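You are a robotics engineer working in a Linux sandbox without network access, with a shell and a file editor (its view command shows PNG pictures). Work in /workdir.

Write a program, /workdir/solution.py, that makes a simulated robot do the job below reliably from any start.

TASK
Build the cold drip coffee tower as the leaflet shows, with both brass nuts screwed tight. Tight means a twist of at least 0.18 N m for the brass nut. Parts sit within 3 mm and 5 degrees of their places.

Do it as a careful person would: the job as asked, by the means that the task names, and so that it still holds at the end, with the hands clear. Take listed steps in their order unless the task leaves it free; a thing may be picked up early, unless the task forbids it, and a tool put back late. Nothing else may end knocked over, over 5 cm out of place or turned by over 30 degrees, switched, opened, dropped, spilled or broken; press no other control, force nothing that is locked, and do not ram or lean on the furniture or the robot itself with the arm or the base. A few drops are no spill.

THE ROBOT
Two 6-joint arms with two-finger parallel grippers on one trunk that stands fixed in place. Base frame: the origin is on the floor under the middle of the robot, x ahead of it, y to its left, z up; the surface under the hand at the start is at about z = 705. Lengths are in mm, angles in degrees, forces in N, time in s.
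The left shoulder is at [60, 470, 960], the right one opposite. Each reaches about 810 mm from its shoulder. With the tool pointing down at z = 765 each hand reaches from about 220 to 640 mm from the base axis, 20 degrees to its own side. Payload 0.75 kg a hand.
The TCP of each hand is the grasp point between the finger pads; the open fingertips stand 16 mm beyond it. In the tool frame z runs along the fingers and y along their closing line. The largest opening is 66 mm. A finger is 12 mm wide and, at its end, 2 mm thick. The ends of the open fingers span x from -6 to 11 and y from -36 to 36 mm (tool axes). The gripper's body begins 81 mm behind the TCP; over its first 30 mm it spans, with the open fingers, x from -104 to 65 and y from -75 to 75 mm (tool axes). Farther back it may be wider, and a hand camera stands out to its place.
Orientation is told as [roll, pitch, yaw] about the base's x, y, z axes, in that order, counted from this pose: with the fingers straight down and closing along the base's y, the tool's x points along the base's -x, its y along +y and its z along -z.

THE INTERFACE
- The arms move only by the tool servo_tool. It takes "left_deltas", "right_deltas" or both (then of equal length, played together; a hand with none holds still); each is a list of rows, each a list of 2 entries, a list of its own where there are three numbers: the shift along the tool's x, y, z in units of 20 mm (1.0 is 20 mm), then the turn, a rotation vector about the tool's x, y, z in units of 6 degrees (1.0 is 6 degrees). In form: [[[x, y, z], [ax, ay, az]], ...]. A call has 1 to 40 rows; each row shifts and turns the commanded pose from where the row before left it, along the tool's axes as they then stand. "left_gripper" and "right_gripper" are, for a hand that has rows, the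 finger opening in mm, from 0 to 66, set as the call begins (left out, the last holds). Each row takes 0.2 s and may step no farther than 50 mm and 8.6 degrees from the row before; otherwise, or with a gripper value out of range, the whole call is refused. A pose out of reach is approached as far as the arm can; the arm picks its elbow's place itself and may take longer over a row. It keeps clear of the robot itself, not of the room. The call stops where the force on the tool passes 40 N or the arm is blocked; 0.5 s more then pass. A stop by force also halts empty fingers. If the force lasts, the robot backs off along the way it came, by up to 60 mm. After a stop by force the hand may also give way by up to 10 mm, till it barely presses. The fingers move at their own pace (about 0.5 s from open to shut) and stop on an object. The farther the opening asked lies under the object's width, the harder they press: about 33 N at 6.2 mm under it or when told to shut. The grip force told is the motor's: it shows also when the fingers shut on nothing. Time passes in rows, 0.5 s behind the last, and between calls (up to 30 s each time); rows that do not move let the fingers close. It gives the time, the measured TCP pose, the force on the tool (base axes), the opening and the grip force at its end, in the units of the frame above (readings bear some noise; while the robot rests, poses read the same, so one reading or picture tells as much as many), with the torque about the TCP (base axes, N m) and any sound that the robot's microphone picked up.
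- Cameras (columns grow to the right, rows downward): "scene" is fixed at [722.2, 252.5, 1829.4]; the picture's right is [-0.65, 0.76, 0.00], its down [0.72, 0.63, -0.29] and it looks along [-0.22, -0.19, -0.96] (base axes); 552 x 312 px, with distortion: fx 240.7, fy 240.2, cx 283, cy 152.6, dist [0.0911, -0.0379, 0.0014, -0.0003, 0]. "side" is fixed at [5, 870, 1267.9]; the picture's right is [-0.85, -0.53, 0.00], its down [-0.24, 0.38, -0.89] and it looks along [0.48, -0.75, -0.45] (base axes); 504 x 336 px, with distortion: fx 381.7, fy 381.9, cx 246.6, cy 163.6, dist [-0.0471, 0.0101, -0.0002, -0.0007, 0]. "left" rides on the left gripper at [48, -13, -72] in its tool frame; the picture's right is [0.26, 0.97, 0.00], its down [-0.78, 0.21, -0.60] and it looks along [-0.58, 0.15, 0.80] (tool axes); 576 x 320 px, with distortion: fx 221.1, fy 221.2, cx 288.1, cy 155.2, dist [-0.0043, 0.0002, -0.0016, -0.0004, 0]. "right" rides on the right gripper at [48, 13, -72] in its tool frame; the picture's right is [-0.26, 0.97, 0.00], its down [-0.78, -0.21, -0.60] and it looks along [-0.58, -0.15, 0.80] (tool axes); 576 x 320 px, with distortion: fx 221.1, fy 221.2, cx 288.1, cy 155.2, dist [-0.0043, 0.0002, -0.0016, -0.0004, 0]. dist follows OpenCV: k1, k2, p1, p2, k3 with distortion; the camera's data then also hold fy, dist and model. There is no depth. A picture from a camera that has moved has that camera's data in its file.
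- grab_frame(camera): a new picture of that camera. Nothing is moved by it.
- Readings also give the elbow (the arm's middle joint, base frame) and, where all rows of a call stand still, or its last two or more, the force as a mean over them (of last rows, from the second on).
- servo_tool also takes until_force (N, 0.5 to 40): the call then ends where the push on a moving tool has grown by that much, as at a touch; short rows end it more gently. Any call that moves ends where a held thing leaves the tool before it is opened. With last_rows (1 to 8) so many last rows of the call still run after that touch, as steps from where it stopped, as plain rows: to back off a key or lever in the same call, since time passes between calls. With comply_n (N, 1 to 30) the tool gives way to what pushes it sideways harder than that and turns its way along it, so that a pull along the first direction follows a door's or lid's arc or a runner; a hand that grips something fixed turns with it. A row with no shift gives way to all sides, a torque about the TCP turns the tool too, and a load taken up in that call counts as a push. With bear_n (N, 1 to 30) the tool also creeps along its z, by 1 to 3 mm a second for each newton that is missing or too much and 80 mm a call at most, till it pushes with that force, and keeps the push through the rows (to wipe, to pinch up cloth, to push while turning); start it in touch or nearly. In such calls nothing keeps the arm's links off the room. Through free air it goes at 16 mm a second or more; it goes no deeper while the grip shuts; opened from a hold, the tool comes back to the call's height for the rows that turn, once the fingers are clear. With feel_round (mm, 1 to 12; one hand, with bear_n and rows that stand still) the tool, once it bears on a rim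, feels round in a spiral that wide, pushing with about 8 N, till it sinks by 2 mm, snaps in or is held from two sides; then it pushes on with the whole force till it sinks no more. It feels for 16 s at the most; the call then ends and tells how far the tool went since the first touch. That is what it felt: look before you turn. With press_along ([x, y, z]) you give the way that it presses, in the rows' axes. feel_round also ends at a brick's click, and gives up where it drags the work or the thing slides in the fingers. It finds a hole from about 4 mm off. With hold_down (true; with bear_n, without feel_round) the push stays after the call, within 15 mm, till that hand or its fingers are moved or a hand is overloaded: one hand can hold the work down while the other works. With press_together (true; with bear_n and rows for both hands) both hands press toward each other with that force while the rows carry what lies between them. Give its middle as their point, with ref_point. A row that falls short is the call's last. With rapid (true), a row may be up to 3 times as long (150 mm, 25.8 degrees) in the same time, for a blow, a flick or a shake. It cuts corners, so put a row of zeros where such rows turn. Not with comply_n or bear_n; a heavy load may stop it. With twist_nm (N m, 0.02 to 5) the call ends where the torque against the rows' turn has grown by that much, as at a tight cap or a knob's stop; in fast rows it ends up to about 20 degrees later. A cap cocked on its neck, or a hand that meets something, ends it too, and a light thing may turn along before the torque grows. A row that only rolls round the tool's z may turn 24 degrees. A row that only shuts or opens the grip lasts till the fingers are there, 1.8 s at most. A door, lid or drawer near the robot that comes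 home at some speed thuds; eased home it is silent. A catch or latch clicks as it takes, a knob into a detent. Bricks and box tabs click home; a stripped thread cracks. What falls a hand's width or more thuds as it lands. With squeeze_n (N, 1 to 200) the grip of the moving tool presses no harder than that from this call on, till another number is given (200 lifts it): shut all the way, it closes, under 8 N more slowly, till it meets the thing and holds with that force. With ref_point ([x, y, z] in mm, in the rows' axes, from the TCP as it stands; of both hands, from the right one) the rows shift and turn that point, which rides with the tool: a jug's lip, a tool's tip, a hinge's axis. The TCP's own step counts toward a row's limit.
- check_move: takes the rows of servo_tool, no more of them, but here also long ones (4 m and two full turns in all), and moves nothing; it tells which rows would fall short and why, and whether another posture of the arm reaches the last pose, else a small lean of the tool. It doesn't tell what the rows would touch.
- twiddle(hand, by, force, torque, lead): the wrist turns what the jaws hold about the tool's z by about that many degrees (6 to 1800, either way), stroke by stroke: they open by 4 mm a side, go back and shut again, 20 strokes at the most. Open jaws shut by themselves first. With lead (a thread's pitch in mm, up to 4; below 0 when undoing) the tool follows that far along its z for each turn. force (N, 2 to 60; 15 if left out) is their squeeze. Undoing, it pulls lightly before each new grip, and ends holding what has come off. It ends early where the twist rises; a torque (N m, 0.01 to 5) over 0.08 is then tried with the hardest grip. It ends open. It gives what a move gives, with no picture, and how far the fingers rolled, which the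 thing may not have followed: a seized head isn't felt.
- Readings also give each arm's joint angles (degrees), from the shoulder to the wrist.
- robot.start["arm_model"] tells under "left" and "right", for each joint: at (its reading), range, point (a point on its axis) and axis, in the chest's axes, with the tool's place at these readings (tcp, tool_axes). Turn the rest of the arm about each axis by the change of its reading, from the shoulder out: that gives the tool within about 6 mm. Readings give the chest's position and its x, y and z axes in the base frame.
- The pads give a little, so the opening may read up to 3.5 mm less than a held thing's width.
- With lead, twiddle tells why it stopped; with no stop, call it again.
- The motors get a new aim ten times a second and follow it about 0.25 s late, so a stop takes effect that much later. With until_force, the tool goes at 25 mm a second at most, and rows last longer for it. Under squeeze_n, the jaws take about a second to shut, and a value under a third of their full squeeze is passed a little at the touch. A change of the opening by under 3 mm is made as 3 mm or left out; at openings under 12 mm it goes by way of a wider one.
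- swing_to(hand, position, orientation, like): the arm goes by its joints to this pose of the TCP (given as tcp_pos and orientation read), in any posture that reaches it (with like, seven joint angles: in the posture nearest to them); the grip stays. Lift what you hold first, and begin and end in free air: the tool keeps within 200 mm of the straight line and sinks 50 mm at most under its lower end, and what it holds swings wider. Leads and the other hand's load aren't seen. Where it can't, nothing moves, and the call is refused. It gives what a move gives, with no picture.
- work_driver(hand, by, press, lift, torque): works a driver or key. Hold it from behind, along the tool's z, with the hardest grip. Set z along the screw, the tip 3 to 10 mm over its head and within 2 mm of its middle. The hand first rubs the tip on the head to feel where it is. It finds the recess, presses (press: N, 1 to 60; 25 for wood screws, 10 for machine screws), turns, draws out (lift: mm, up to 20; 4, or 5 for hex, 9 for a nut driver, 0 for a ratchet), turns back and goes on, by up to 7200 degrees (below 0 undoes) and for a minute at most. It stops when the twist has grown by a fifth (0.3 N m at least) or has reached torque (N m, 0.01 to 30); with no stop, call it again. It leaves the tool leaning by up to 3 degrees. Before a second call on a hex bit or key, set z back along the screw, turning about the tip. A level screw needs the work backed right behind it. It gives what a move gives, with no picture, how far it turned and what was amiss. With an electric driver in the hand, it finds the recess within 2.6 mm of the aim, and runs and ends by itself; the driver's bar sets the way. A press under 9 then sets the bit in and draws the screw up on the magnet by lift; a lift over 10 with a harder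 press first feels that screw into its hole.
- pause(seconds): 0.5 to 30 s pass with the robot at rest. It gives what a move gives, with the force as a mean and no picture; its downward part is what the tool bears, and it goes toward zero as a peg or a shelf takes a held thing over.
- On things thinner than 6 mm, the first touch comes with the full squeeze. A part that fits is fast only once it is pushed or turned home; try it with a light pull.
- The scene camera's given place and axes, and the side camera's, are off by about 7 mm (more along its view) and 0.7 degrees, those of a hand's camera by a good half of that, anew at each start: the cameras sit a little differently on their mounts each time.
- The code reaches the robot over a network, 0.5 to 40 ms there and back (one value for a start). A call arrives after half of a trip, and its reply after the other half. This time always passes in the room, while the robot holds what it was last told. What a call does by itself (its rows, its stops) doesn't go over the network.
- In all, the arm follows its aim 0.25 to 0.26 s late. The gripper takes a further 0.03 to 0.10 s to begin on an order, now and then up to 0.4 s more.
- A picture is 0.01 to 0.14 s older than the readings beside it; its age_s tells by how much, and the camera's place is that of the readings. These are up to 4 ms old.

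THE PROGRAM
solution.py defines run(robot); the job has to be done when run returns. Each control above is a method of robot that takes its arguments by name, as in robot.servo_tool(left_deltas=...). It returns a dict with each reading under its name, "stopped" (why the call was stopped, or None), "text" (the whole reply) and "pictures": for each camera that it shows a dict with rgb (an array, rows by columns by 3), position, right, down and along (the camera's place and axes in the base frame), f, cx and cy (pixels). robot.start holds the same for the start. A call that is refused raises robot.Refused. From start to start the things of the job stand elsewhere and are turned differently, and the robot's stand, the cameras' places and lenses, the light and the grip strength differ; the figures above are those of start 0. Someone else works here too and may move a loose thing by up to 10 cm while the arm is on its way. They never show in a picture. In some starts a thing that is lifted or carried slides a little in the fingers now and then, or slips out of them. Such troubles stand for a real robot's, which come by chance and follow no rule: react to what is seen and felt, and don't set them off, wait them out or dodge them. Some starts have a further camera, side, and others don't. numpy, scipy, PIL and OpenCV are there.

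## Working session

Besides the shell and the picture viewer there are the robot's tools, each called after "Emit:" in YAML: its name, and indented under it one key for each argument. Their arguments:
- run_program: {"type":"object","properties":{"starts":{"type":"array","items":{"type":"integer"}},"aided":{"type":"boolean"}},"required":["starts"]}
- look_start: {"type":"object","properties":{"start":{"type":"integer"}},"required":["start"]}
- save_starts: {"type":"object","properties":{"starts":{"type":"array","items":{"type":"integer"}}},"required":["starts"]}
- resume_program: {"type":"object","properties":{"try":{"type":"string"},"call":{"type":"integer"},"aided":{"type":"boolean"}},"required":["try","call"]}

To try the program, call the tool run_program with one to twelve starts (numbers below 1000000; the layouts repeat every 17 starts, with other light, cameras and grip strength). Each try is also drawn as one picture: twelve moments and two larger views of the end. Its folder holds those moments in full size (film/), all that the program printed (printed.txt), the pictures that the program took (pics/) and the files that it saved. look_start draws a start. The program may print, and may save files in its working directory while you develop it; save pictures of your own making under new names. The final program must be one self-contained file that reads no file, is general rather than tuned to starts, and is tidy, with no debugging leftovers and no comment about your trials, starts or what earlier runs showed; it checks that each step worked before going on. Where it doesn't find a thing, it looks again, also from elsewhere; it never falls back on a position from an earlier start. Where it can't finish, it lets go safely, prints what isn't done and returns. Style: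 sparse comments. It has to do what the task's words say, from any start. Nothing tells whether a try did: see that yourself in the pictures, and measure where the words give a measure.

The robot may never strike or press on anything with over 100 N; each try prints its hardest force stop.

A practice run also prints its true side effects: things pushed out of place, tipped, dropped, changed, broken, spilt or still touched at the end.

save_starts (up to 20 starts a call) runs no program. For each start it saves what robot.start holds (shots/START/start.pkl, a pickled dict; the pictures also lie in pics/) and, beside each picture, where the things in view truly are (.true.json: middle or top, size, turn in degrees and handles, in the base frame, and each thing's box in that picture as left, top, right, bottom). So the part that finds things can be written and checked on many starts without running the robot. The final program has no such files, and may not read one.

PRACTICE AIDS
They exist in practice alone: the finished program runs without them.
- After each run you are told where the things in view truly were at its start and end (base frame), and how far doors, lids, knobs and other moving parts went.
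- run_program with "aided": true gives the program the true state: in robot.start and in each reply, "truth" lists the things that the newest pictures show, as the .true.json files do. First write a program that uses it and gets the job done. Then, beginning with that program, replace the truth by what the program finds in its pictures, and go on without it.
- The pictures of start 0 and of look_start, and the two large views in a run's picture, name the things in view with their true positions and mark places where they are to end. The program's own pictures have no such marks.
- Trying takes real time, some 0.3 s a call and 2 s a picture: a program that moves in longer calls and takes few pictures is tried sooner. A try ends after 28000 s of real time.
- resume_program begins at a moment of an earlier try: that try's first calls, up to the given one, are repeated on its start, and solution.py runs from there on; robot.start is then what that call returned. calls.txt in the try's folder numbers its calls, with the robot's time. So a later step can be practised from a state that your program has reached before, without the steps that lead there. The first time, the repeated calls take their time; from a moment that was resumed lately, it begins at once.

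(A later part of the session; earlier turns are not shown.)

```bash
cd /workdir && cat src/d_mosaic.py && cat tools/load.py
```

```text
# ---------------------------------------------------------------- finding the things

PITCH = 2.5
PLAN = np.stack(np.meshgrid(np.arange(170, 860, PITCH), np.arange(-800, 800, PITCH), indexing="ij"), -1)


def tones(rgb):
    """Lightness, redness and blueness, as logarithms."""
    r, g, b = np.moveaxis(np.log(rgb + 12), -1, 0)
    return np.stack([(r + g + b) / 3, r - g, b - g], -1)


def laid_flat(view, plan, z):
    """The view's colours at the plan's points at a height, and the weight of each."""
    points = np.dstack([plan, np.full(plan.shape[:2], z)])
    uv, depth = view.project(points)
    weight = view.sees(uv) * (depth > 50) * np.clip((680 - norm(points - view.T[:3, 3], axis=2)) / 250, 0, 1)
    return cv2.remap(view.smooth, uv.astype(np.float32), None, cv2.INTER_LINEAR), weight.astype(np.float32)


def wood_tone(views):
    flats = [laid_flat(view, PLAN[76:200:3, 90:530:3], TABLE) for view in views]
    seen = tones(np.vstack([rgb[weight > 0] for rgb, weight in flats]))
    return np.median(seen[seen[:, 1] - seen[:, 2] > 0.3], axis=0)


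def mosaic(views, plan, z):
    """The views laid over each other at a height: tones, counted from the wood's, and edge directions."""
    total, weights = np.zeros((*plan.shape[:2], 5), np.float32), np.zeros(plan.shape[:2], np.float32)
    for view in views:
        rgb, weight = laid_flat(view, plan, z)
        image = tones(rgb) - view.chain.wood
        dx, dy = (cv2.Sobel(image, -1, k, 1 - k, scale=1 / 8) / TONE_SPREAD for k in (0, 1))
        xx, xy, yy = (dx * dx).sum(2), (dx * dy).sum(2), (dy * dy).sum(2)
        total += np.dstack([image, np.dstack([xx - yy, 2 * xy]) / (xx + yy + 0.15)[..., None]]) * weight[..., None]
        weights += weight
    return np.where(weights[..., None] > 0.2, total / (weights[..., None] + 1e-6), np.nan)


BRASS, DARK_BRASS = (-0.12, -0.06, -0.43), (-0.65, -0.03, -0.39)
# kind: its tones in the mosaic, the radius of its spot, the heights of that spot, the heights of its rim
LOOKS = {"board": ([(-0.06, -0.31, 0.37), (0.3, -0.25, 0.25)], 0, [9], []),
         "base": ([(-0.09, -0.06, 0.17)], 0, [25], []),
         "tank": ([(0.04, -0.48, 0.59)], 27.5, [33], [71, 80]),
         "cup": ([(0, -0.59, 0.07)], 26, [33], [62, 71]),
         "jar": ([(-0.11, 0.05, -0.09)], 27.5, [33], [62, 71]),
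         "lid": ([(-0.75, -0.28, 0.3)], 28, [17], [12, 17, 25]),
         "spreader": ([(0.46, -0.29, 0.33)], 27, [17], [17, 25]),
         "strainer": ([(0.05, -0.28, 0.31)], 27, [17], [17, 25]),
         "filter": ([(0.1, -0.26, 0.31)], 23, [9], [4, 12]),
         "shelf": ([(-0.06, -0.07, 0.17)], 0, [17], []),
         "sleeve": ([(-0.27, -0.02, -0.36), DARK_BRASS], 9, [60, 12], []),
         "valve": ([(-0.2, -0.02, -0.3), DARK_BRASS], 6, [95, 12], []),
         "nut": ([(-0.25, -0.06, -0.41), DARK_BRASS], 13.5, [17], [17, 25])}
# Further tones from close by; the filter's underside mirrors the table.
CLOSE_TONES = {"sleeve": [BRASS], "valve": [BRASS], "nut": [BRASS], "filter": [(-0.05, -0.12, 0.16)]}
TONE_SPREAD = np.float32([0.16, 0.06, 0.055])


def likeness(image, kind, more=()):
    return np.nan_to_num(np.max([1 / (1 + (((image[..., :3] - np.float32(tone)) / TONE_SPREAD) ** 2).sum(-1) / 6) ** 2
                                 for tone in [*LOOKS[kind][0], *more]], axis=0)).astype(np.float32)


def colouring(body, views, others):
    """How well what the views show of a body agrees with its kind's tones."""
    points, shown = apply(body.T, body.shape.balls()[:, :3]), [np.zeros((0, 3))]
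    for view in best_views(views, body.middle, 6):
        uv = view.project(points)[0]
        keep = view.sees(uv)
        for other in near(body, others) + view.hidden:
            keep[keep] = ~other.blocks(points[keep], view.T[:3, 3])
        u, v = uv[keep].round().astype(int).T
        shown.append(tones(view.smooth[v, u]) - view.chain.wood)
    shown = np.vstack(shown)
    return float(likeness(np.median(shown, 0), body.kind, CLOSE_TONES.get(body.kind, ()))) ** 0.5 if len(shown) else 0


def not_brass(sleeve, view):
    """How many points along the upper half of a sleeve show another colour than brass."""
    uv = view.project(apply(sleeve.T, np.outer(np.arange(40, 83, 2), EZ)))[0]
    u, v = uv[view.sees(uv)].round().astype(int).T
    return (tones(cv2.GaussianBlur(view.smooth, (0, 0), 4)[v, u])[:, 2] - view.chain.wood[2] > -0.25).sum()


def spot_map(image, kind):
    """How much each place looks like a round spot of the kind's tones, and how much like its tones alone."""
    r = LOOKS[kind][1] / PITCH
    image = np.nan_to_num(image[..., :3])
    inner, outer = cv2.GaussianBlur(image, (0, 0), 0.35 * r), cv2.GaussianBlur(image, (0, 0), 0.15 * r)
    steps = [np.round((1.3 * r + 1) * rz(a)[:2, 0]).astype(int) for a in np.arange(16) * np.pi / 8]
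    contrast = np.sort([(((np.roll(outer, step, (0, 1)) - inner) / TONE_SPREAD) ** 2).sum(2) for step in steps], axis=0)
    like = likeness(inner, kind)
    return like * (contrast / (contrast + 1.5))[2:7].mean(0), like


def ring_map(image, radius):
    """How well edges run round each place at this radius."""
    x, y = np.mgrid[-15:16, -15:16] * PITCH
    band, twice = np.exp(-0.5 * ((np.hypot(x, y) - radius) / 1.5) ** 2), 2 * np.arctan2(y, x)
    return sum(cv2.filter2D(np.nan_to_num(image[..., k]), -1, np.float32(band * wave / band.sum()))
               for k, wave in ((3, np.cos(twice)), (4, np.sin(twice))))


def plate_map(image, kind):
    """How well the kind's rectangle covers its tones at each place, and at which turn."""
    dx, dy = SHAPES[kind].plates[0][:2]
    half = int(np.hypot(dx, dy) / PITCH) + 8
    grid = np.dstack(np.mgrid[-half:half + 1, -half:half + 1]) * PITCH
    like, turns, maps = likeness(image, kind), rad(np.arange(0, 180, 4)), []
    for turn in turns:
        beyond = (abs(grid @ rz(turn)[:2, :2]) - [dx, dy]).max(2)
        inside, rim = beyond < 0, abs(beyond - 8) < 6
        maps.append(cv2.filter2D(like, -1, np.float32(inside / inside.sum() - 0.8 * rim / rim.sum()),
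                                 borderType=cv2.BORDER_CONSTANT))
    return np.max(maps, axis=0), turns[np.argmax(maps, axis=0)]


def beyond(bodies, places):
    """How far places lie outside the bodies' common outline, seen from above."""
    sides = ConvexHull(np.vstack([apply(b.T, b.shape.corners)[:, :2] for b in bodies])).equations
    return (places[..., :2] @ sides[:, :2].T + sides[:, 2]).max(-1)


def remote(bodies, places):
    """Whether places lie far from the boards and all else that is known of the job."""
    return sum(b.kind == "board" for b in bodies) > 1 and beyond(bodies, places) > 130


def proposals(kind, plan, image_at, taken, unlikely):
    """The likeliest places for a kind, each with its turn and likeness, away from the bodies that have taken theirs."""
    _, radius, heights, rims = LOOKS[kind]
    if radius:
        strength, like = np.max([spot_map(image_at(z), kind) for z in heights], axis=0)
        turn = 0 * like
        if rims:
            rings = np.max([ring_map(image_at(z), radius) for z in rims], axis=0)
            strength = 0.25 * strength + rings.clip(0) * like ** 0.5
    else:
        strength, turn = plate_map(image_at(heights[0]), kind)
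        like = strength.copy()
    strength = strength * (1 - 0.7 * unlikely)
    while True:
        k = np.unravel_index(strength.argmax(), strength.shape)
        if strength[k] <= 0.01:
            return
        strength[norm(plan - plan[k], axis=2) < (18 if radius else SHAPES[kind].plates[0][1] * 1.2)] = 0
        if not any(covers(b, plan[k]) for b in taken if b.kind != "board" or kind == "board"):
            yield plan[k], turn[k], like[k]


def combed(kind, plan, floor, views, others, unlikely):
    """Proposals by edges alone, for a part that has fallen over and mirrors what lies round it."""
    shape, offsets, trials = SHAPES[kind], lattice(20, 2, (0, 9)), []
    side = min(range(90, 112, 2), key=lambda tilt: apply(resting(kind, np.zeros(3), ry(rad(tilt))), shape.middle)[2])
    turns = [rz(a) for a in rad(np.arange(0, 180, 5))] if shape.plates else leanings(0, side, 180)
    turns += leanings(75, 105) * (kind in SOCKETS)
    for tile in plan[8::16, 8::16][~unlikely[8::16, 8::16]]:
        bodies = [Body(kind, resting(kind, np.r_[tile, floor], R)) for R in turns]
        seen, blockers = best_views(views, bodies[0].middle, 4), near(bodies[0], others)
        if seen:
            merit, offset, body = max(((*sweep([b], seen, blockers, offsets), b) for b in bodies), key=lambda t: t[0])
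            body.T = shifted(body.T, offset)
            if not any(clashes(body, b) for b in blockers):
                trials.append((merit, body))
    return [(b.middle[:2], np.arctan2(b.T[1, 0], b.T[0, 0]), 0) for _, b in sorted(trials, key=lambda t: -t[0])]


def covers(body, place):
    """Whether a place lies within the body's outline, seen from above."""
    corners = apply(body.T, body.shape.corners)[:, :2]
    return cv2.pointPolygonTest(cv2.convexHull(np.float32(corners)), tuple(map(float, place[:2])), False) > 0


def clashes(a, b):
    return a.shape.distance(apply(inverse(a.T) @ b.T, b.shape.fixed[::3, :3])).min() < -5 or \
        norm(a.middle - b.middle) < 12


def inside(a, b):
    return (a.shape.distance(apply(inverse(a.T) @ b.T, b.shape.balls()[:, :3])) < -2).mean() > 0.4


def stood_up(body, views, others):
    """The body standing level on the table or a board, if that fits the pictures as well."""
    if body.tilt > rad(16):
        return body
    raised = body.kind not in ("base", "board") and any(covers(b, body.middle) for b in others if b.kind == "board")
    level = Body(body.kind, pose([*body.middle[:2], TABLE + 9 * raised], levelled(body.T)[:3, :3]))
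    views = best_views(views, body.middle, 9)
    fit([freedom([level], (1.5, 1.5, 1.2), (0, 0, 1.0 * bool(body.shape.plates)))], views, near(body, others), 6, views)
    return level if level.score > body.score - 0.025 else body


def search(kind, places, views, others, count):
    """The bodies of a kind that fit the pictures best at the proposed places, as many as wanted and found."""
    places, found = list(itertools.islice(places, 2 * count + 3)), []
    for turns in WAYS_UP:
        for place, turn, like in places:
            if not any(b.merit > SURE and covers(b, place) for b in found):
                tried = [rz(turn)] if SHAPES[kind].plates else turns
                found.append(locate(kind, np.r_[place, TABLE], tried, views, others))
                found[-1].merit += 0.6 * like - 0.3 * remote(others, place)
        best = []
        for body in sorted(found, key=lambda b: -b.merit):
            if not any(clashes(b, body) for b in best + others if (b.kind == "board") == (kind == "board")):
                best.append(body)
        best = best[:count]
        if SHAPES[kind].plates or len(best) == count and best[-1].merit > SURE:
            break
    return [b for b in best if b.merit > UNSURE]


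SURE, LIKELY, UNSURE = 1.4, 1.2, 0.9
WAYS_UP = leanings(0, 12, 24), leanings(38, 52, 66, 80, 94, 108, 180)


def find(kinds, views, known):
    """Finds things of these kinds on the table among the known ones."""
    image_at = functools.cache(lambda z: mosaic(views, PLAN, TABLE + z))
    found = []
    for kind in [kind for kind in LOOKS if kind in kinds]:
        others = known + found
        places = proposals(kind, PLAN, image_at, others, remote(others, PLAN))
        found += search(kind, places, views, others, kinds.count(kind))
    for k, body in enumerate(found):
        others = known + found[:k] + found[k + 1:]
        finer = locate(body.kind, np.r_[body.middle[:2], TABLE], [body.T[:3, :3]], views, others, 4)
        found[k] = stood_up(finer, views, others)
        found[k].merit = body.merit
    return found


def refind(kind, views, others, plan, floor, clutter, by_edges):
    """The body that best shows a lost part, any way up, resting at about this height; or None."""
    def located(place, turns, half=12):
        body = locate(kind, np.r_[place[:2], floor], turns, views, others, half)
        body.merit += 0.6 * colouring(body, views, others) - 0.3 * (remote(others, place) | clutter.covers(place[:2]))
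        return [body] * (not any(clashes(b, body) or inside(b, body) for b in near(body, others)))

    if by_edges:
        places = combed(kind, plan, floor, views, others, clutter.covers(plan))
    else:
        places = proposals(kind, plan, functools.cache(lambda z: mosaic(views, plan, floor + z)),
                           others if floor == TABLE else [], remote(others, plan) | clutter.covers(plan))
    found = [body for place, turn, _ in itertools.islice(places, 5)
             for turns in ([[rz(turn)]] if SHAPES[kind].plates else WAYS_UP) for body in located(place, turns)]
    if not found:
        return None
    best = max(found, key=lambda b: b.merit)
    found += located(best.middle, [best.T[:3, :3]], 4)
    if kind in SOCKETS and best.tilt > rad(30):
        # A long part on its side fits nearly as well when slid along its axis or turned end for end.
        axis = best.T[:3, 2]
        for along, end in itertools.product(range(-56, 57, 14), (0, np.pi)):
            turns = [rz(np.arctan2(axis[1], axis[0]) + end + rad(a)) @ ry(rad(tilt))
                     for a in (-7, 0, 7) for tilt in range(66, 115, 8)]
            found += located(best.middle + along * axis, turns, 8)
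    best = max(found, key=lambda b: b.merit)
    body = stood_up(best, views, others) if floor == TABLE else best
    body.merit, body.floor = best.merit, floor
    return body if body.merit > UNSURE else None


def patch(place, half):
    """The part of the plan round a place."""
    i, j = np.unravel_index(norm(PLAN - place[:2], axis=2).argmin(), PLAN.shape[:2])
    n = int(half / PITCH)
    return PLAN[max(i - n, 0):i + n, max(j - n, 0):j + n]
import pickle,glob,os,sys,time
os.environ['OMP_NUM_THREADS']='1';os.environ['OPENBLAS_NUM_THREADS']='1'
import numpy as np
for f in sorted(glob.glob('/workdir/src/[a-y]_*.py')): exec(compile(open(f).read(),f,'exec'))
np.set_printoptions(precision=2,suppress=True,linewidth=220)
def old_views(run,pick=None):
    D=pickle.load(open(f'/workdir/runs/{run}/log.pkl','rb'));C={h:Chain(D['start'],h) for h in('left','right')}
    P=[l for l in D['log'] if l['kind']=='pic' and l['cam'] in C]
    V=[View(l['pic'],C[l['cam']],C[l['cam']].read(l['read'],l['cam']),l['read'][l['cam']+'_opening']) for l in (P if pick is None else [P[i] for i in pick])]
    return D,C,V
def show_cal():
    x,s=calibrate.info
    for k in(0,12): print(' off',deg(x[k:k+6]),'+-',deg(s[k:k+6]),'mount',x[k+6:k+9],deg(x[k+9:k+12]),'+-',s[k+6:k+9],deg(s[k+9:k+12]))
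    print(' play rms',deg(x[24:-1].reshape(-1,6).std(0)),'table',x[-1].round(2),s[-1].round(2))
def mont(ims,name,cols=4):
    ims=list(ims)
    while len(ims)%cols: ims.append(ims[0]*0)
    cv2.imwrite(name,np.vstack([np.hstack(ims[k:k+cols]) for k in range(0,len(ims),cols)])[:,:,::-1])
def draw(view,bodies,T=None,scale=4,crop=None,others=(),pad=14,size=None,gamma=1,dots=True):
    T=view.T if T is None else T
    U=[outline(b,view,T,list(bodies)+list(others)+list(getattr(view,'hidden',[])),2.)[1] for b in bodies];A=np.vstack(U)
    if crop is None or len(A)==0: l,t,r,b=0,0,*view.size
    if crop is True and len(A):
        c=(A.min(0)+A.max(0))/2;h=(A.max(0)-A.min(0)).max()/2+pad;l,t=c-h;r,b=c+h
    elif crop is not None and crop is not True: l,t,r,b=crop
    if size: scale=size/(r-l)
    M=np.array([[scale,0,-l*scale],[0,scale,-t*scale]],float)
    src=view.rgb if gamma==1 else (255*(view.rgb/255.)**gamma).astype(np.uint8)
    im=cv2.warpAffine(src,M,(size,size) if size else (int((r-l)*scale),int((b-t)*scale)),flags=cv2.INTER_CUBIC)
    if dots:
      for k,u in enumerate(U):
        for p in (u-[l,t])*scale: cv2.circle(im,(int(p[0]*8),int(p[1]*8)),8,[(255,0,255),(0,255,0),(0,0,255),(255,0,0),(0,255,255)][k%5],-1,cv2.LINE_AA,3)
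    return im
def run4():
    D,C,V=old_views('004_start13');cal=pickle.load(open('/workdir/runs/004_start13/cal.pkl','rb'))
    for c,(o,m) in zip(C.values(),cal[-2:]): c.offsets,c.mount=o,m
    for v,p in zip(V,cal): v.play=p;v.locate()
    return D,C,V
KIND={'amber jar':'jar','jar strainer':'strainer','grounds cup':'cup','stemmed filter':'filter','drip spreader':'spreader','water tank':'tank','needle valve':'valve','tank lid':'lid','tower shelf':'shelf','brass sleeve':'sleeve','brass nut':'nut','drip tower base':'base','glassware board':'board','tower parts board':'board'}
def true_body(t):
    k=KIND[t['name']];return Body(k,pose([t['centre'][0],t['centre'][1],t['centre'][2]-t['size'][2]/2 if k!='board' else 705],rz(rad(t['yaw']))))
def read_log(run):
    f=open(glob.glob(f'/workdir/runs/{run}*/log.pkl')[0] if not os.path.exists(f'/workdir/runs/{run}/log.pkl') else f'/workdir/runs/{run}/log.pkl','rb');S=pickle.load(f);L=[]
    while True:
        try:L.append(pickle.load(f))
        except Exception:break
    return S,L
def log_views(run,n=None):
    S,L=read_log(run);C={h:Chain(S,h) for h in('left','right')};last=S;V=[];TR={}
    for name,k,r in L:
        if isinstance(r,str):continue
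        if 'time' in r:last=r
        if name=='grab_frame' and k['camera'] in C:
            h=k['camera'];V.append(View(r['pictures'][h],C[h],C[h].read(last,h),last[h+'_opening']));V[-1].truth=r.get('truth')
            for t in r.get('truth',[]):
                if t['name'] in KIND: TR[t['name'],tuple(np.round(np.array(t['centre'])/10))]=t
            if len(V)==n:break
    return S,C,V,list(TR.values())
def check_truth(V,TR,kinds=('tank','strainer','shelf','cup','sleeve','filter','lid','spreader','base')):
    B=[true_body(t) for t in TR];o=[]
    for b,tt in zip(B,TR):
        if tt['tilt'] or b.kind not in kinds:continue
        vs=sorted([v for v in V if v.sees(v.project(b.middle[None])[0])[0]],key=lambda v:norm(v.T[:3,3]-b.middle))[:12]
        m=b.middle;fit([freedom([b],(3,3,3),(.3,.3,1))],vs,B);o.append(f'{b.kind[:3]}{b.middle-m}'.replace('  ',' '))
    print('  ',*o)
exec(compile(open('/workdir/dev/rec.py').read(),'rec','exec'))
def offline_cell(run,cls=None):
    S,C,V,TR=log_views(run);_,L=read_log(run)
    class Fake: start=S
    r=Recorder.__new__(Recorder);r.__dict__.update(start=S)
    cell=(cls or Cell)(r);V=V[:12]+V[16:28] if len(V)==32 else V[:24]
    for v in V: v.chain=cell.arms[v.chain is C['right']]
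    cell.views=V;f=f'/workdir/runs/{run}/M.pkl'
    global table_matches
    tm=table_matches
    if not os.path.exists(f): pickle.dump(tm(V),open(f,'wb'))
    table_matches=lambda v:pickle.load(open(f,'rb'))
    cell.counts=calibrate(cell.arms,V);table_matches=tm
    last=[x for x in L if not isinstance(x[2],str) and 'time' in x[2]][-1][2]
    for a in cell.arms:a.note(last)
    return cell,TR
def meridian(v,b,cam=None,s=.12,wide=36,x0=0,zr=None,gamma=.75):
    cam=v.T if cam is None else cam
    e=apply(inverse(b.T),cam[:3,3])-[x0,0,0];side=unit(np.cross(EZ,e));z0,z1=zr or (-4,b.shape.height+4)
    U,W=np.meshgrid(np.arange(-wide,wide,s),np.arange(z1,z0,-s));pts=U[...,None]*side+W[...,None]*EZ+[x0,0,0]
    im=cv2.remap((255*(v.rgb/255.)**gamma).astype(np.uint8),v.project(apply(b.T,pts),cam)[0].astype(np.float32),None,cv2.INTER_CUBIC)
    o=im.copy()
    for a in range(-wide//5*5+5,wide,5):
        x=int((a+wide)/s);cv2.line(o,(x,0),(x,im.shape[0]),(0,255,0) if a%10 else (255,0,0),1)
        if a%10==0:cv2.putText(im,str(a),(x+2,12),0,.4,(0,0,255))
    for a in range(int(z0)//5*5+5,int(z1),5):
        y=int((z1-a)/s);cv2.line(o,(0,y),(im.shape[1],y),(0,255,0) if a%10 else (255,0,0),1)
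        if a%10==0:cv2.putText(im,str(a),(2,y-2),0,.4,(0,0,255))
    return cv2.addWeighted(im,.7,o,.3,0),e
def rowimg(ims):
    h=max(i.shape[0] for i in ims);return np.hstack([np.pad(i,((0,h-i.shape[0]),(0,4),(0,0))) for i in ims])
def colimg(ims,name):
    w=max(i.shape[1] for i in ims);cv2.imwrite(name,np.vstack([np.pad(i,((0,4),(0,w-i.shape[1]),(0,0))) for i in ims])[:,:,::-1])
def hough(pairs,R,Z,s=.25,x0=0,vis=True):
    r,z=np.meshgrid(R,Z);H=np.zeros(r.shape);N=H+1e-9
    for v,b in pairs:
        g=[cv2.Sobel(v.smooth,-1,1-k,k,ksize=1) for k in(0,1)];eye=apply(inverse(b.T),v.T[:3,3]);h=np.zeros(r.shape);n=h.copy()
        for a in np.linspace(0,2*np.pi,60,endpoint=False):
            P=np.stack([x0+r*np.cos(a),r*np.sin(a),z],-1);uv=v.project(apply(b.T,P))[0];t=unit(v.project(apply(b.T,P+[-.1*np.sin(a),.1*np.cos(a),0]))[0]-uv)
            gx,gy=[cv2.remap(x,uv.astype(np.float32),None,cv2.INTER_LINEAR) for x in g]
            m=norm(gx*t[...,1:]-gy*t[...,:1],axis=2);w=v.sees(uv)*1.
            if vis: w*=~b.shape.blocks(P.reshape(-1,3),eye,1.5).reshape(r.shape)
            h+=w*np.sqrt(m);n+=w
        H+=h;N+=n
    return H/(N+12)
def heat(H,R,Z,sh,px=10,x0=0):
    s=R[1]-R[0];k=px*s;im=cv2.applyColorMap(np.uint8(255*np.clip((H/H.max()-.25)/.75,0,1)),cv2.COLORMAP_INFERNO)[::-1,:,::-1]
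    im=cv2.resize(np.ascontiguousarray(im),None,fx=k,fy=k,interpolation=cv2.INTER_CUBIC)
    for r,z,x in sh.rings:
        if x==x0:cv2.drawMarker(im,(int((r-R[0]+s/2)*px),int((Z[-1]-z+s/2)*px)),(0,255,255),0,7)
    return im
def peaks(H,R,Z,n=9):
    from scipy.ndimage import maximum_filter
    i,j=np.nonzero(H==maximum_filter(H,7));o=np.argsort(-H[i,j])[:n]
    return ' '.join(f'({R[j[k]]:.1f},{Z[i[k]]:.1f}|{H[i[k],j[k]]:.1f})' for k in o)
def kept(run,k): return load(glob.glob(f'/workdir/runs/{run}*/kept{k:04d}.pkl')[0])
def show_kept(run,ks,name,scale=1.5,cols=2,crop=None):
    ims=[]
    for k in ks:
        n,V,B,O=kept(run,k)
        for v in V:
            im=draw(v,B,v.fitted,scale,crop,O,gamma=.8);cv2.putText(im,f'{k} call {n} {v.chain.name}',(5,18),0,.6,(255,255,0),2);ims.append(im)
    mont(ims,name,cols)
def lag_data(run):
    S,L=read_log(run);cell=load('ck/cell0.pkl');out=[];aim={};hist={}
    for n,(name,k,r) in enumerate(L):
        if isinstance(r,str):continue
        for a in cell.arms:
            h=a.name
            if name=='swing_to' and k['hand']==h:
                o=rad(k['orientation']);aim[h]=pose(k['position'],rz(o[2])@ry(o[1])@rx(o[0])@ry(np.pi));hist[h]=[]
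            if name=='servo_tool' and h+'_deltas' in k and h in aim:
                qs=[]
                for s,t in k[h+'_deltas']:
                    aim[h]=aim[h]@pose(np.array(s)*20,rot(rad(np.array(t)*6)));qs.append(a.ik(aim[h]))
                if any(q is None for q in qs): continue
                q=a.read(r,h);out.append(dict(n=n,arm=h,q=q,cmd=np.array(qs),aim=aim[h],T=a.fk(q),load=a.load(q),r=r))
    return out
def survey_run(s): return f'012_start{s}' if s<6 else f'026_start{s}'
def truth(s):
    import json
    T={}
    for f in glob.glob(f'/workdir/shots/{s%17}/pics/*.true.json'):
        for t in json.load(open(f))['things']:
            if t['name'] in KIND: T[t['name'],tuple(t['centre'])]=t
    return list(T.values())
def cached_calibrate(s,cell):
    global table_matches
    f=f'/workdir/ck/M{s}.pkl';tm=table_matches
    if not os.path.exists(f): pickle.dump(tm(cell.views),open(f,'wb'))
    M=pickle.load(open(f,'rb'));table_matches=lambda v:M
    c=calibrate(cell.arms,cell.views);table_matches=tm;return c,M
def raw_cell(s,cls=None):
    S,C,V,TR=log_views(survey_run(s));_,L=read_log(survey_run(s))
    r=Recorder.__new__(Recorder);r.__dict__.update(start=S)
    cell=(cls or Builder)(r);V=V[:12]+V[16:28] if len(V)==32 else V[:24]
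    for v in V: v.chain=cell.arms[v.chain is C['right']]
    cell.views=V
    last=[x for x in L if not isinstance(x[2],str) and 'time' in x[2]][-1][2]
    for a in cell.arms:a.note(last)
    return cell,TR
def cal_error(cell,TR):
    B=[true_body(t) for t in TR];E=[]
    for b,tt in zip(B,TR):
        if tt['tilt'] or b.kind not in ('tank','strainer','shelf','cup','sleeve','lid','spreader','base','nut'):continue
        for arm in cell.arms:
            b=true_body(tt)
            vs=sorted([v for v in cell.views if v.chain is arm and v.sees(v.project(b.middle[None])[0])[0] and norm(v.T[:3,3]-b.middle)<480],key=lambda v:norm(v.T[:3,3]-b.middle))[:8]
            if len(vs)<3: continue
            m=b.middle;fit([freedom([b],(4,4,4),(.3,.3,1))],vs,[x for x in B if norm(x.middle-m)>1]);E.append(np.r_[b.middle-m,b.score])
    E=np.array(E);return f'err mean {E[:,:3].mean(0)} sd {E[:,:3].std(0)} max {abs(E[:,:3]).max(0)} score {E[:,3].mean():.2f}'
def fresh(c):
    new=Builder.__new__(Builder)
    S=pickle.load(open('/workdir/runs/028_start34/log.pkl','rb'));r=Recorder.__new__(Recorder);r.__dict__.update(start=S)
    d=Builder(r).__dict__
    for k,v in d.items():
        if k not in c.__dict__: setattr(c,k,v)
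    c.fixtures=d['fixtures']+[f for f in c.fixtures if f.kind in('clutter','socket')]
    return c
def stocked(s,near=True):
    f=f'/workdir/ck/stock{s}.pkl'
    if not os.path.exists(f):
        c=load(f'/workdir/ck/cal{s}.pkl');c.things=load(f'/workdir/ck/found{s}.pkl')
        for a in c.arms:a.wood=wood_tone([v for v in c.views if v.chain is a])
        c.fixtures=[Body("clutter",np.eye(4),Clutter(c.views,c.things))]+[Body("socket",b.T,SOCKETS[b.kind]) for b in c.things if b.kind in SOCKETS and b.tilt<rad(8)]
        c.views=[next(v for v in c.views if v.chain is a) for a in c.arms];dump(c,f)
    c=fresh(load(f));c.tower=[b for b in c.things if b.kind=='base'];c.slots=[];c.level()
    if near: c.tower[0].T=c.site()
    for a in c.arms: a.told=a.ik(a.hand_pose(*PARK))-a.offsets
    return c
def pic_views(run,cell,n=24):
    import json
    S,L=read_log(run);d=glob.glob(f'/workdir/runs/{run}*')[0]
    F=[f for f in sorted(glob.glob(d+'/pics/*.png')) if not os.path.basename(f).startswith('000')];V=[];last=S;k=0
    for name,kw,r in L:
        if isinstance(r,str):continue
        if 'time' in r:last=r
        if name=='grab_frame':
            h=kw['camera'];f=F[k];k+=1;assert h in f,(f,h)
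            p=json.load(open(f[:-4]+'.json'));p['rgb']=cv2.imread(f)[:,:,::-1].copy();a=cell.arms[h=='right']
            V.append(View(p,a,a.read(last,h),last[h+'_opening']))
            if len(V)==n:break
    return V
def surveyed(run):
    f=f'/workdir/ck/sv_{run}.pkl'
    if not os.path.exists(f):
        S,L=read_log(run);r=Recorder.__new__(Recorder);r.__dict__.update(start=S)
        c=Builder(r);c.views=pic_views(run,c);calibrate(c.arms,c.views)
        for a in c.arms:a.wood=wood_tone([v for v in c.views if v.chain is a]);a.told=a.ik(a.hand_pose(*PARK))-a.offsets
        dump(c,f)
    return load(f)

def stocked(s,near=True):
    f=f'/workdir/ck/stockB{s}.pkl'
    if not os.path.exists(f):
        c=fresh(load(f'/workdir/ck/cal{s}.pkl'));c.things=load(f'/workdir/ck/found{s}.pkl')
        for a in c.arms:a.wood=wood_tone([v for v in c.views if v.chain is a])
        c.chart();c.views=[next(v for v in c.views if v.chain is a) for a in c.arms];dump(c,f)
    c=load(f);c.tower=[b for b in c.things if b.kind=='base'];c.slots=[];c.level();c.clutter.fence(c.things)
    for a in c.arms: a.told=a.ik(a.hand_pose(*PARK))-a.offsets
    c.start=c.tower[0].T
    if near: c.tower[0].T=c.site()
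    return c
```

```bash
cd /workdir && cat src/k_hands.py src/h_grasp.py
```

```text
# ---------------------------------------------------------------- picking and setting down

HOVER = pose((12, 0, -65))
Plan = collections.namedtuple("Plan", "merit part arm style grasp goal")


def rising(T):
    return [shifted(T, up * EZ) for up in (0, 50, 25)]


class Hands(Cell):
    """Picks things up and lets them go."""

    def comfort(self, arm, part, style, chosen, poses, picking=False):
        """For each chosen grasp, the best turn about the part's axis and the ease with the part at all these poses."""
        tools = [spin(a) @ style.grasps[k] for k in chosen for a in style.turns]
        stations = [(T, np.eye(4)) for T in poses] + [(poses[0], pose(HOVER[:3, 3] * k)) for k in (1, 0.5)] * picking
        bodies, least = self.obstacles(part), np.full(len(tools), 14.0)
        for T, back in stations:
            live = np.flatnonzero(least > -8)
            least[live] = np.minimum(least[live], ease(arm, [T @ tools[k] @ back for k in live], style.opening,
                                                       bodies, Body(part.kind, T), reserve=not picking))
        outward = unit((poses[0][:3, 3] - arm.shoulder) * [1, 1, 0])
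        least += [0.8 * (poses[0] @ G)[:3, 0] @ -outward for G in tools]
        for tried, k in itertools.product(self.tried * picking, np.flatnonzero(least > 0)):
            x = difference(poses[0] @ tools[k], tried)
            least[k] *= 0.4 if norm(x[:3]) < 20 and norm(x[3:]) < rad(22) else 1
        least = least.reshape(len(chosen), -1)
        return style.turns[least.argmax(1)], least.max(1)

    def planner(self, part, style):
        """Gives a function that finds the best way to take the part through goal poses."""
        every = np.arange(len(style.grasps))
        picks = [(arm, *self.comfort(arm, part, style, every, rising(part.T), picking=True)) for arm in self.arms]

        def plan(goals):
            plans = [Plan(-99, part, None, style, None, None)]
            for arm, here, first in picks:
                live = np.flatnonzero(first > -2)
                if len(live):
                    there, second = self.comfort(arm, part, style, live, goals)
                    worst = np.minimum(first[live], second)
                    worth = worst + 3 * np.minimum(worst - 4, 0) + 0.15 * (first[live] + second)
                    k = np.argmax(worth - style.costs[live])
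                    plans.append(Plan(worst[k], part, arm, style, spin(here[live[k]]) @ style.grasps[live[k]],
                                      goals[0] @ spin(there[k] - here[live[k]])))
            return max(plans, key=lambda p: p.merit)

        return plan

    def refit(self, part, view):
        """Places a resting part anew by one picture; tells whether it is still about there."""
        before = part.T
        loose = part.tilt > rad(2)
        axes = part.T[:3, :3]
        fit([freedom([part], (3, 3, 1.2), (0, 0, 0)),
             freedom([part], (0, 0, 0), (3 if loose else 0.5,) * 2 + (1.5 * (part.kind == "shelf"),), axes)],
            [view], self.things, 14, [view])
        say("    refit", part.kind, part.middle - apply(before, part.shape.middle), round(part.score, 2), part.seen)  # DEV
        keep([view], [part], self.things)  # DEV
        if part.score < 0.35:
            part.T = before
        return part.score >= 0.35

    def pick(self, plan, lift=45.0):
        _, part, arm, style, G, _ = plan
        self.park(self.other(arm))
        self.tried.append(part.T @ G)
        arm.grip(style.opening, 4)
        self.travel(arm, arm.reach(part.T @ G @ HOVER))
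        arm.send([], 1)
        arm.learn(part.T @ G @ HOVER)
        self.lost.append(part)
        if not self.refit(part, arm.look()):
            raise Trouble(f"the {part.kind} is not where it was")
        tips = carried(part.T @ G, hand_balls(style.opening, arm.side))
        clearance = min(1.5 * len(self.tried) - 0.5, 4)
        T = shifted(part.T @ G, np.clip(clearance - gaps(tips, [], floor=lowest(part)).min(), 0, 4) * EZ)
        x = difference(arm.T, T @ HOVER)
        if norm(x[:3]) > 30 or norm(x[3:]) > rad(15):
            raise Trouble(f"the hand is not over the {part.kind}")
        if abs(x[:3] @ T[:3, 1]) > 2.5:
            arm.glide(T @ pose(0.6 * HOVER[:3, 3]))
        arm.glide(T)
        for _ in range(2):
            if norm(arm.learn(T)) < 2:
                break
            arm.line(T @ pose((0, 0, -14)))
            arm.line(T, 6, T @ pose((0, 0, -14)))
        say("    at grasp", difference(arm.T, T)[:3], (T - part.T @ G)[2, 3])  # DEV
        if norm(difference(arm.T, T)[:3]) > 6:
            raise Trouble(f"the hand does not get to the {part.kind}")
        arm.grip(0, 8, squeeze_n=GRIPS[part.kind][3])
        say("    opening", arm.opening)  # DEV
        if abs(arm.opening + 1.2 - style.width) > 3:
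            raise Trouble(f"the fingers missed the {part.kind}")
        arm.held, arm.hold, arm.style = part, inverse(arm.T) @ part.T, style
        self.lost.remove(part)
        start = arm.T
        arm.line(shifted(start, lift * EZ), 8)
        if (arm.T - start)[2, 3] < lift - 10:
            arm.line(start, 8)
            self.lost.append(part)
            self.release(arm)
            raise Trouble(f"the {part.kind} does not come up freely")

    def release(self, arm):
        part = arm.held
        part.T = arm.T @ arm.hold
        arm.grip(arm.style.opening, 3)
        arm.held = None

    def set_down(self, arm, goal):
        """Lets the held part go at a resting pose, where it may still settle."""
        T = shifted(goal @ inverse(arm.hold), 2 * EZ)
        self.travel(arm, arm.reach(shifted(T, 43 * EZ)))
        arm.glide(T)
        self.lost.append(arm.held)
        self.release(arm)
        arm.line(arm.T @ HOVER)

    def free_places(self, part):
        """A few places on the boards with room for a part, the best first."""
        edge = np.array([112, 160]) - min(part.shape.radius, 45)
        places = [np.r_[apply(b.T, p)[:2], TABLE + 9] for b in self.things if b.kind == "board"
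                  for p in lattice(160, 16) if (abs(p[:2]) < edge).all()]
        places = np.array(places or [np.r_[part.middle[:2], TABLE]])
        bodies = [b for b in self.obstacles(part) if b.kind != "board"]
        probes = np.array([np.c_[places + z * EZ, np.zeros(len(places))] for z in (5, 40, 80)])
        room = gaps(probes, bodies, 110, floor=0).min(0)
        chosen = []
        for count, arm in zip((5, 8), sorted(self.arms, key=lambda arm: norm(arm.shoulder - part.middle))):
            reach = norm((places - arm.shoulder)[:, :2], axis=1)
            for k in np.argsort(0.25 * abs(reach - 400) + np.maximum(reach - 560, 0) - room):
                if len(chosen) < count and all(norm(places[k] - p) > 50 for p in chosen):
                    chosen.append(places[k])
        return chosen

    def rests(self, part):
        """Groups of poses in which a part can be set down: upright, else on its side, else turned as it is."""
        R, headings = part.T[:3, :3], rad(np.arange(0, 360, 45))
        if part.kind == "shelf":
            tiers = [[rz(a) @ levelled(part.T)[:3, :3] for a in rad([0, 30, -30, 60, -60, 90])]]
        else:
            # A flat part that is let go on its rim, leaning a little, falls onto its foot.
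            sides = [ry(rad(tilt)) for tilt in ((78, 90) if part.shape.height < 20 else (90,))] + [R]
            tiers = [[np.eye(3)] * (part.kind != "valve")] + [[rz(a) @ side for a in headings] for side in sides]
        bodies, balls = self.obstacles(part), part.shape.balls()
        for turns, place in itertools.product(tiers, self.free_places(part)):
            poses = [resting(part.kind, place, R) for R in turns]
            yield [T for T in poses if gaps(carried(shifted(T, 6 * EZ), balls), bodies).min() > 2]

    def rearrangement(self, part, goals):
        """A plan that sets a part down where it is easier to take on to the goals, if there is one."""
        start, (usual, spare) = part.T, styles(part.kind)
        planners = [self.planner(part, style) for style in (usual, spare)]
        for poses in self.rests(part):
            plans = [plan(rising(T)) for T in poses for plan in planners]
            for plan in sorted([p for p in plans if p.merit > 0], key=lambda p: -p.merit)[:3]:
                part.T = plan.goal
                onward = part.tilt > rad(115) or self.planner(part, usual)(goals).merit > 3
                part.T = start
                if onward:
                    return plan
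        return None

    def put_aside(self, arm):
        """Sets the held part down on a free place."""
        style = arm.style._replace(grasps=[inverse(arm.hold)])
        for T in itertools.chain.from_iterable(self.rests(arm.held)):
            (turn,), (merit,) = self.comfort(arm, arm.held, style, [0], rising(T))
            if merit > 0:
                return self.set_down(arm, T @ spin(turn))
        raise Trouble(f"there is no place for the {arm.held.kind}")

    def post(self, arm, points, landmarks, postures, distance):
        """Sends the other arm to watch the points from the side, with landmarks in view; gives it, if there is room."""
        watcher, target = self.other(arm), points.mean(0)
        sample = next(v for v in self.views if v.chain is watcher)
        own = unit((arm.camera(arm.told)[:3, 3] - target) * [1, 1, 0])
        directions = [heading_to(a, e) for a in rad(np.arange(0, 360, 20)) for e in rad([14, 28, 45])]
        screens = [b for b in self.things if b is not arm.held] + hand_solids(arm)
        theirs = np.vstack([arm_balls(arm, q, self.outfit(arm))[::2] for q in postures])
        for distance in (distance, distance + 50):
            posts = []
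            clear = [~np.any([b.blocks(points, target + d * distance) for b in screens], axis=0) for d in directions]
            for q, k, gap in viewpoints(self, watcher, target, directions, distance):
                gap = min(gap, apart(arm_balls(watcher, q, self.outfit(watcher))[::2], theirs) - 25) if gap > 5 else gap
                if gap > 5:
                    camera = watcher.fk(q) @ watcher.mount
                    seen = (clear[k] & sample.sees(sample.project(points, camera)[0])).mean()
                    seen += 0.3 * sample.sees(sample.project(landmarks, camera)[0]).mean()
                    posts.append((30 * seen + 12 * abs(np.cross(own, directions[k])[2]) + 0.4 * min(gap, 25)
                                  - 10 * abs(directions[k][2] - 0.35) - abs(q[3]) - 0.5 * abs(q[5]), q))
            for _, q in sorted(posts, key=lambda p: -p[0])[:3]:
                try:
                    route = self.route(watcher, watcher.q, q)
                except Trouble:
                    continue
                watcher.grip(OPEN, 1)
                watcher.follow(route, rest=2)
                return watcher
        return None


# ---------------------------------------------------------------- choosing grasps and viewpoints

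# kind: pinch height, width there, best lean, squeeze
GRIPS = {"jar": (46, 57, 35, 18), "strainer": (14.5, 58, 30, 15), "cup": (48, 54, 35, 18), "filter": (52, 8, 35, 18),
         "spreader": (14.5, 54, 30, 15), "sleeve": (60, 18, 40, 22), "nut": (12, 29, 20, 22), "tank": (56, 57, 35, 18),
         "valve": (90, 14, 35, 18), "lid": (14.5, 57, 30, 15), "shelf": (9, 54, 10, 30)}
LOW_GRIPS = {"filter": (34,), "sleeve": (24, 42), "jar": (24,), "cup": (32,), "tank": (34,)}
Style = collections.namedtuple("Style", "grasps costs turns width opening")


def grasp(height, heading, lean, along=0.0):
    """The tool's pose in a part's frame."""
    R = rz(heading) @ ry(np.pi - lean)
    return pose([along, 0, height] - R @ PINCH, R)


def styles(kind):
    """A kind's grasps at heading zero: those for building, and spare ones for moving a part to a handier pose."""
    height, width, best, _ = GRIPS[kind]

    def style(choices, step, width, opening):
        grasps, costs = zip(*choices)
        return Style(grasps, np.array(costs), rad(np.arange(0, 360, step)), width, min(opening, OPEN))

    if kind == "shelf":
        across = [(grasp(height, 0, rad(lean), along), 0.06 * abs(lean - best) + 0.05 * abs(along))
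                  for lean in range(0, 51, 5) for along in range(-80, 81, 10)]
        by_rim = [(pose((0, -22.2, 4), rx(rad(roll))) @ grasp(5, heading, rad(lean)), 0.1 * (roll + abs(lean)))
                  for roll in range(0, 41, 5) for heading in (0, np.pi) for lean in (0, 15, 30)]
        return style(across, 180, width, OPEN), style(by_rim, 180, 11.5, 24)
    leans = range(-175, 180, 10)
    upright = [(grasp(height, 0, rad(lean)), 0.1 * abs(lean - best) + 3 * (lean < 0))
               for lean in (-35, -20, 0, 10, 20, 28, 35, 42, 50, 60, 75, 90)]
    if kind == "valve":
        by_shaft = [(grasp(low, 0, rad(lean)), 0) for low in (10, 37, 53, 69) for lean in leans]
        return style(upright, 15, width, width + 22), style(by_shaft, 15, 7.5, 24)
    deep = min(height, SHAPES[kind].height - 10.5)
    any_way = [(grasp(height if abs(lean) < 90 else deep, 0, rad(lean)), 0) for lean in leans]
    any_way += [(grasp(low, 0, rad(lean)), 1) for low in LOW_GRIPS.get(kind, ()) for lean in leans]
    return style(upright, 15, width, width + 22), style(any_way, 15, width, width + 22)


def ease(arm, poses, opening, bodies, own=None, reserve=False):
    """How comfortably the arm stands in each pose, in millimetres of room; the fingers may come closer."""
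    postures = [arm.ik(T) for T in poses]
    slack = np.array([-1 if q is None else arm.slack(q) for q in postures])
    result, good = np.full(len(poses), -99.0), np.flatnonzero(slack > 0)
    if len(good):
        hand = hand_balls(opening, arm.side)
        balls = np.array([arm_balls(arm, postures[k], hand) for k in good])
        room, n = gaps(balls, bodies, 30), 2 * len(FINGER)
        if own is not None:
            room[:, n:] = np.minimum(room[:, n:], gaps(balls[:, n:], [own], 30))
        tips = np.r_[FINGER[:, 2], FINGER[:, 2]] > -10
        room[:, :n] += np.where(tips, 7, 3)
        for k in np.flatnonzero((balls[:, :len(hand), 0].min(1) < 235) & (room.min(1) > -5)):
            told = carried(arm.as_told(postures[good[k]]), hand)
            room[k, :len(hand)] = np.minimum(room[k, :len(hand)], gaps(told, TRUNK, floor=0) - 4)
        joints = 8 + deg(slack[good])
        if reserve:
            joints = np.minimum(joints, [0.4 * deg(postures[k][2] - arm.bend) - 3 for k in good])
        result[good] = np.minimum(room.min(1), joints) + 0.1 * np.minimum(room[:, n:].min(1), 30) - 3
    return result


def viewpoints(cell, arm, target, directions, distance):
    """Postures in which the hand camera sees the target, each with its direction's number and its room."""
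    ray = unit(arm.mount[:3, :3] @ [0, -0.33, 1])
    poses = []
    for direction, turn in itertools.product(directions, rad(np.arange(0, 360, 30))):
        R = rot(direction * turn) @ turn_onto(ray, -direction)
        poses.append(pose(target + direction * distance - R @ arm.mount[:3, 3], R))
    postures = [(q, k // 12) for k, q in enumerate(map(arm.ik, poses)) if q is not None and arm.slack(q) > rad(3)]
    if not postures:
        return []
    room = cell.room(arm, [q for q, _ in postures], cell.outfit(arm), cell.obstacles())
    return [(q, k, gap) for (q, k), gap in zip(postures, room)]


def heading_to(azimuth, elevation):
    return np.array([np.cos(azimuth) * np.cos(elevation), np.sin(azimuth) * np.cos(elevation), np.sin(elevation)])
```

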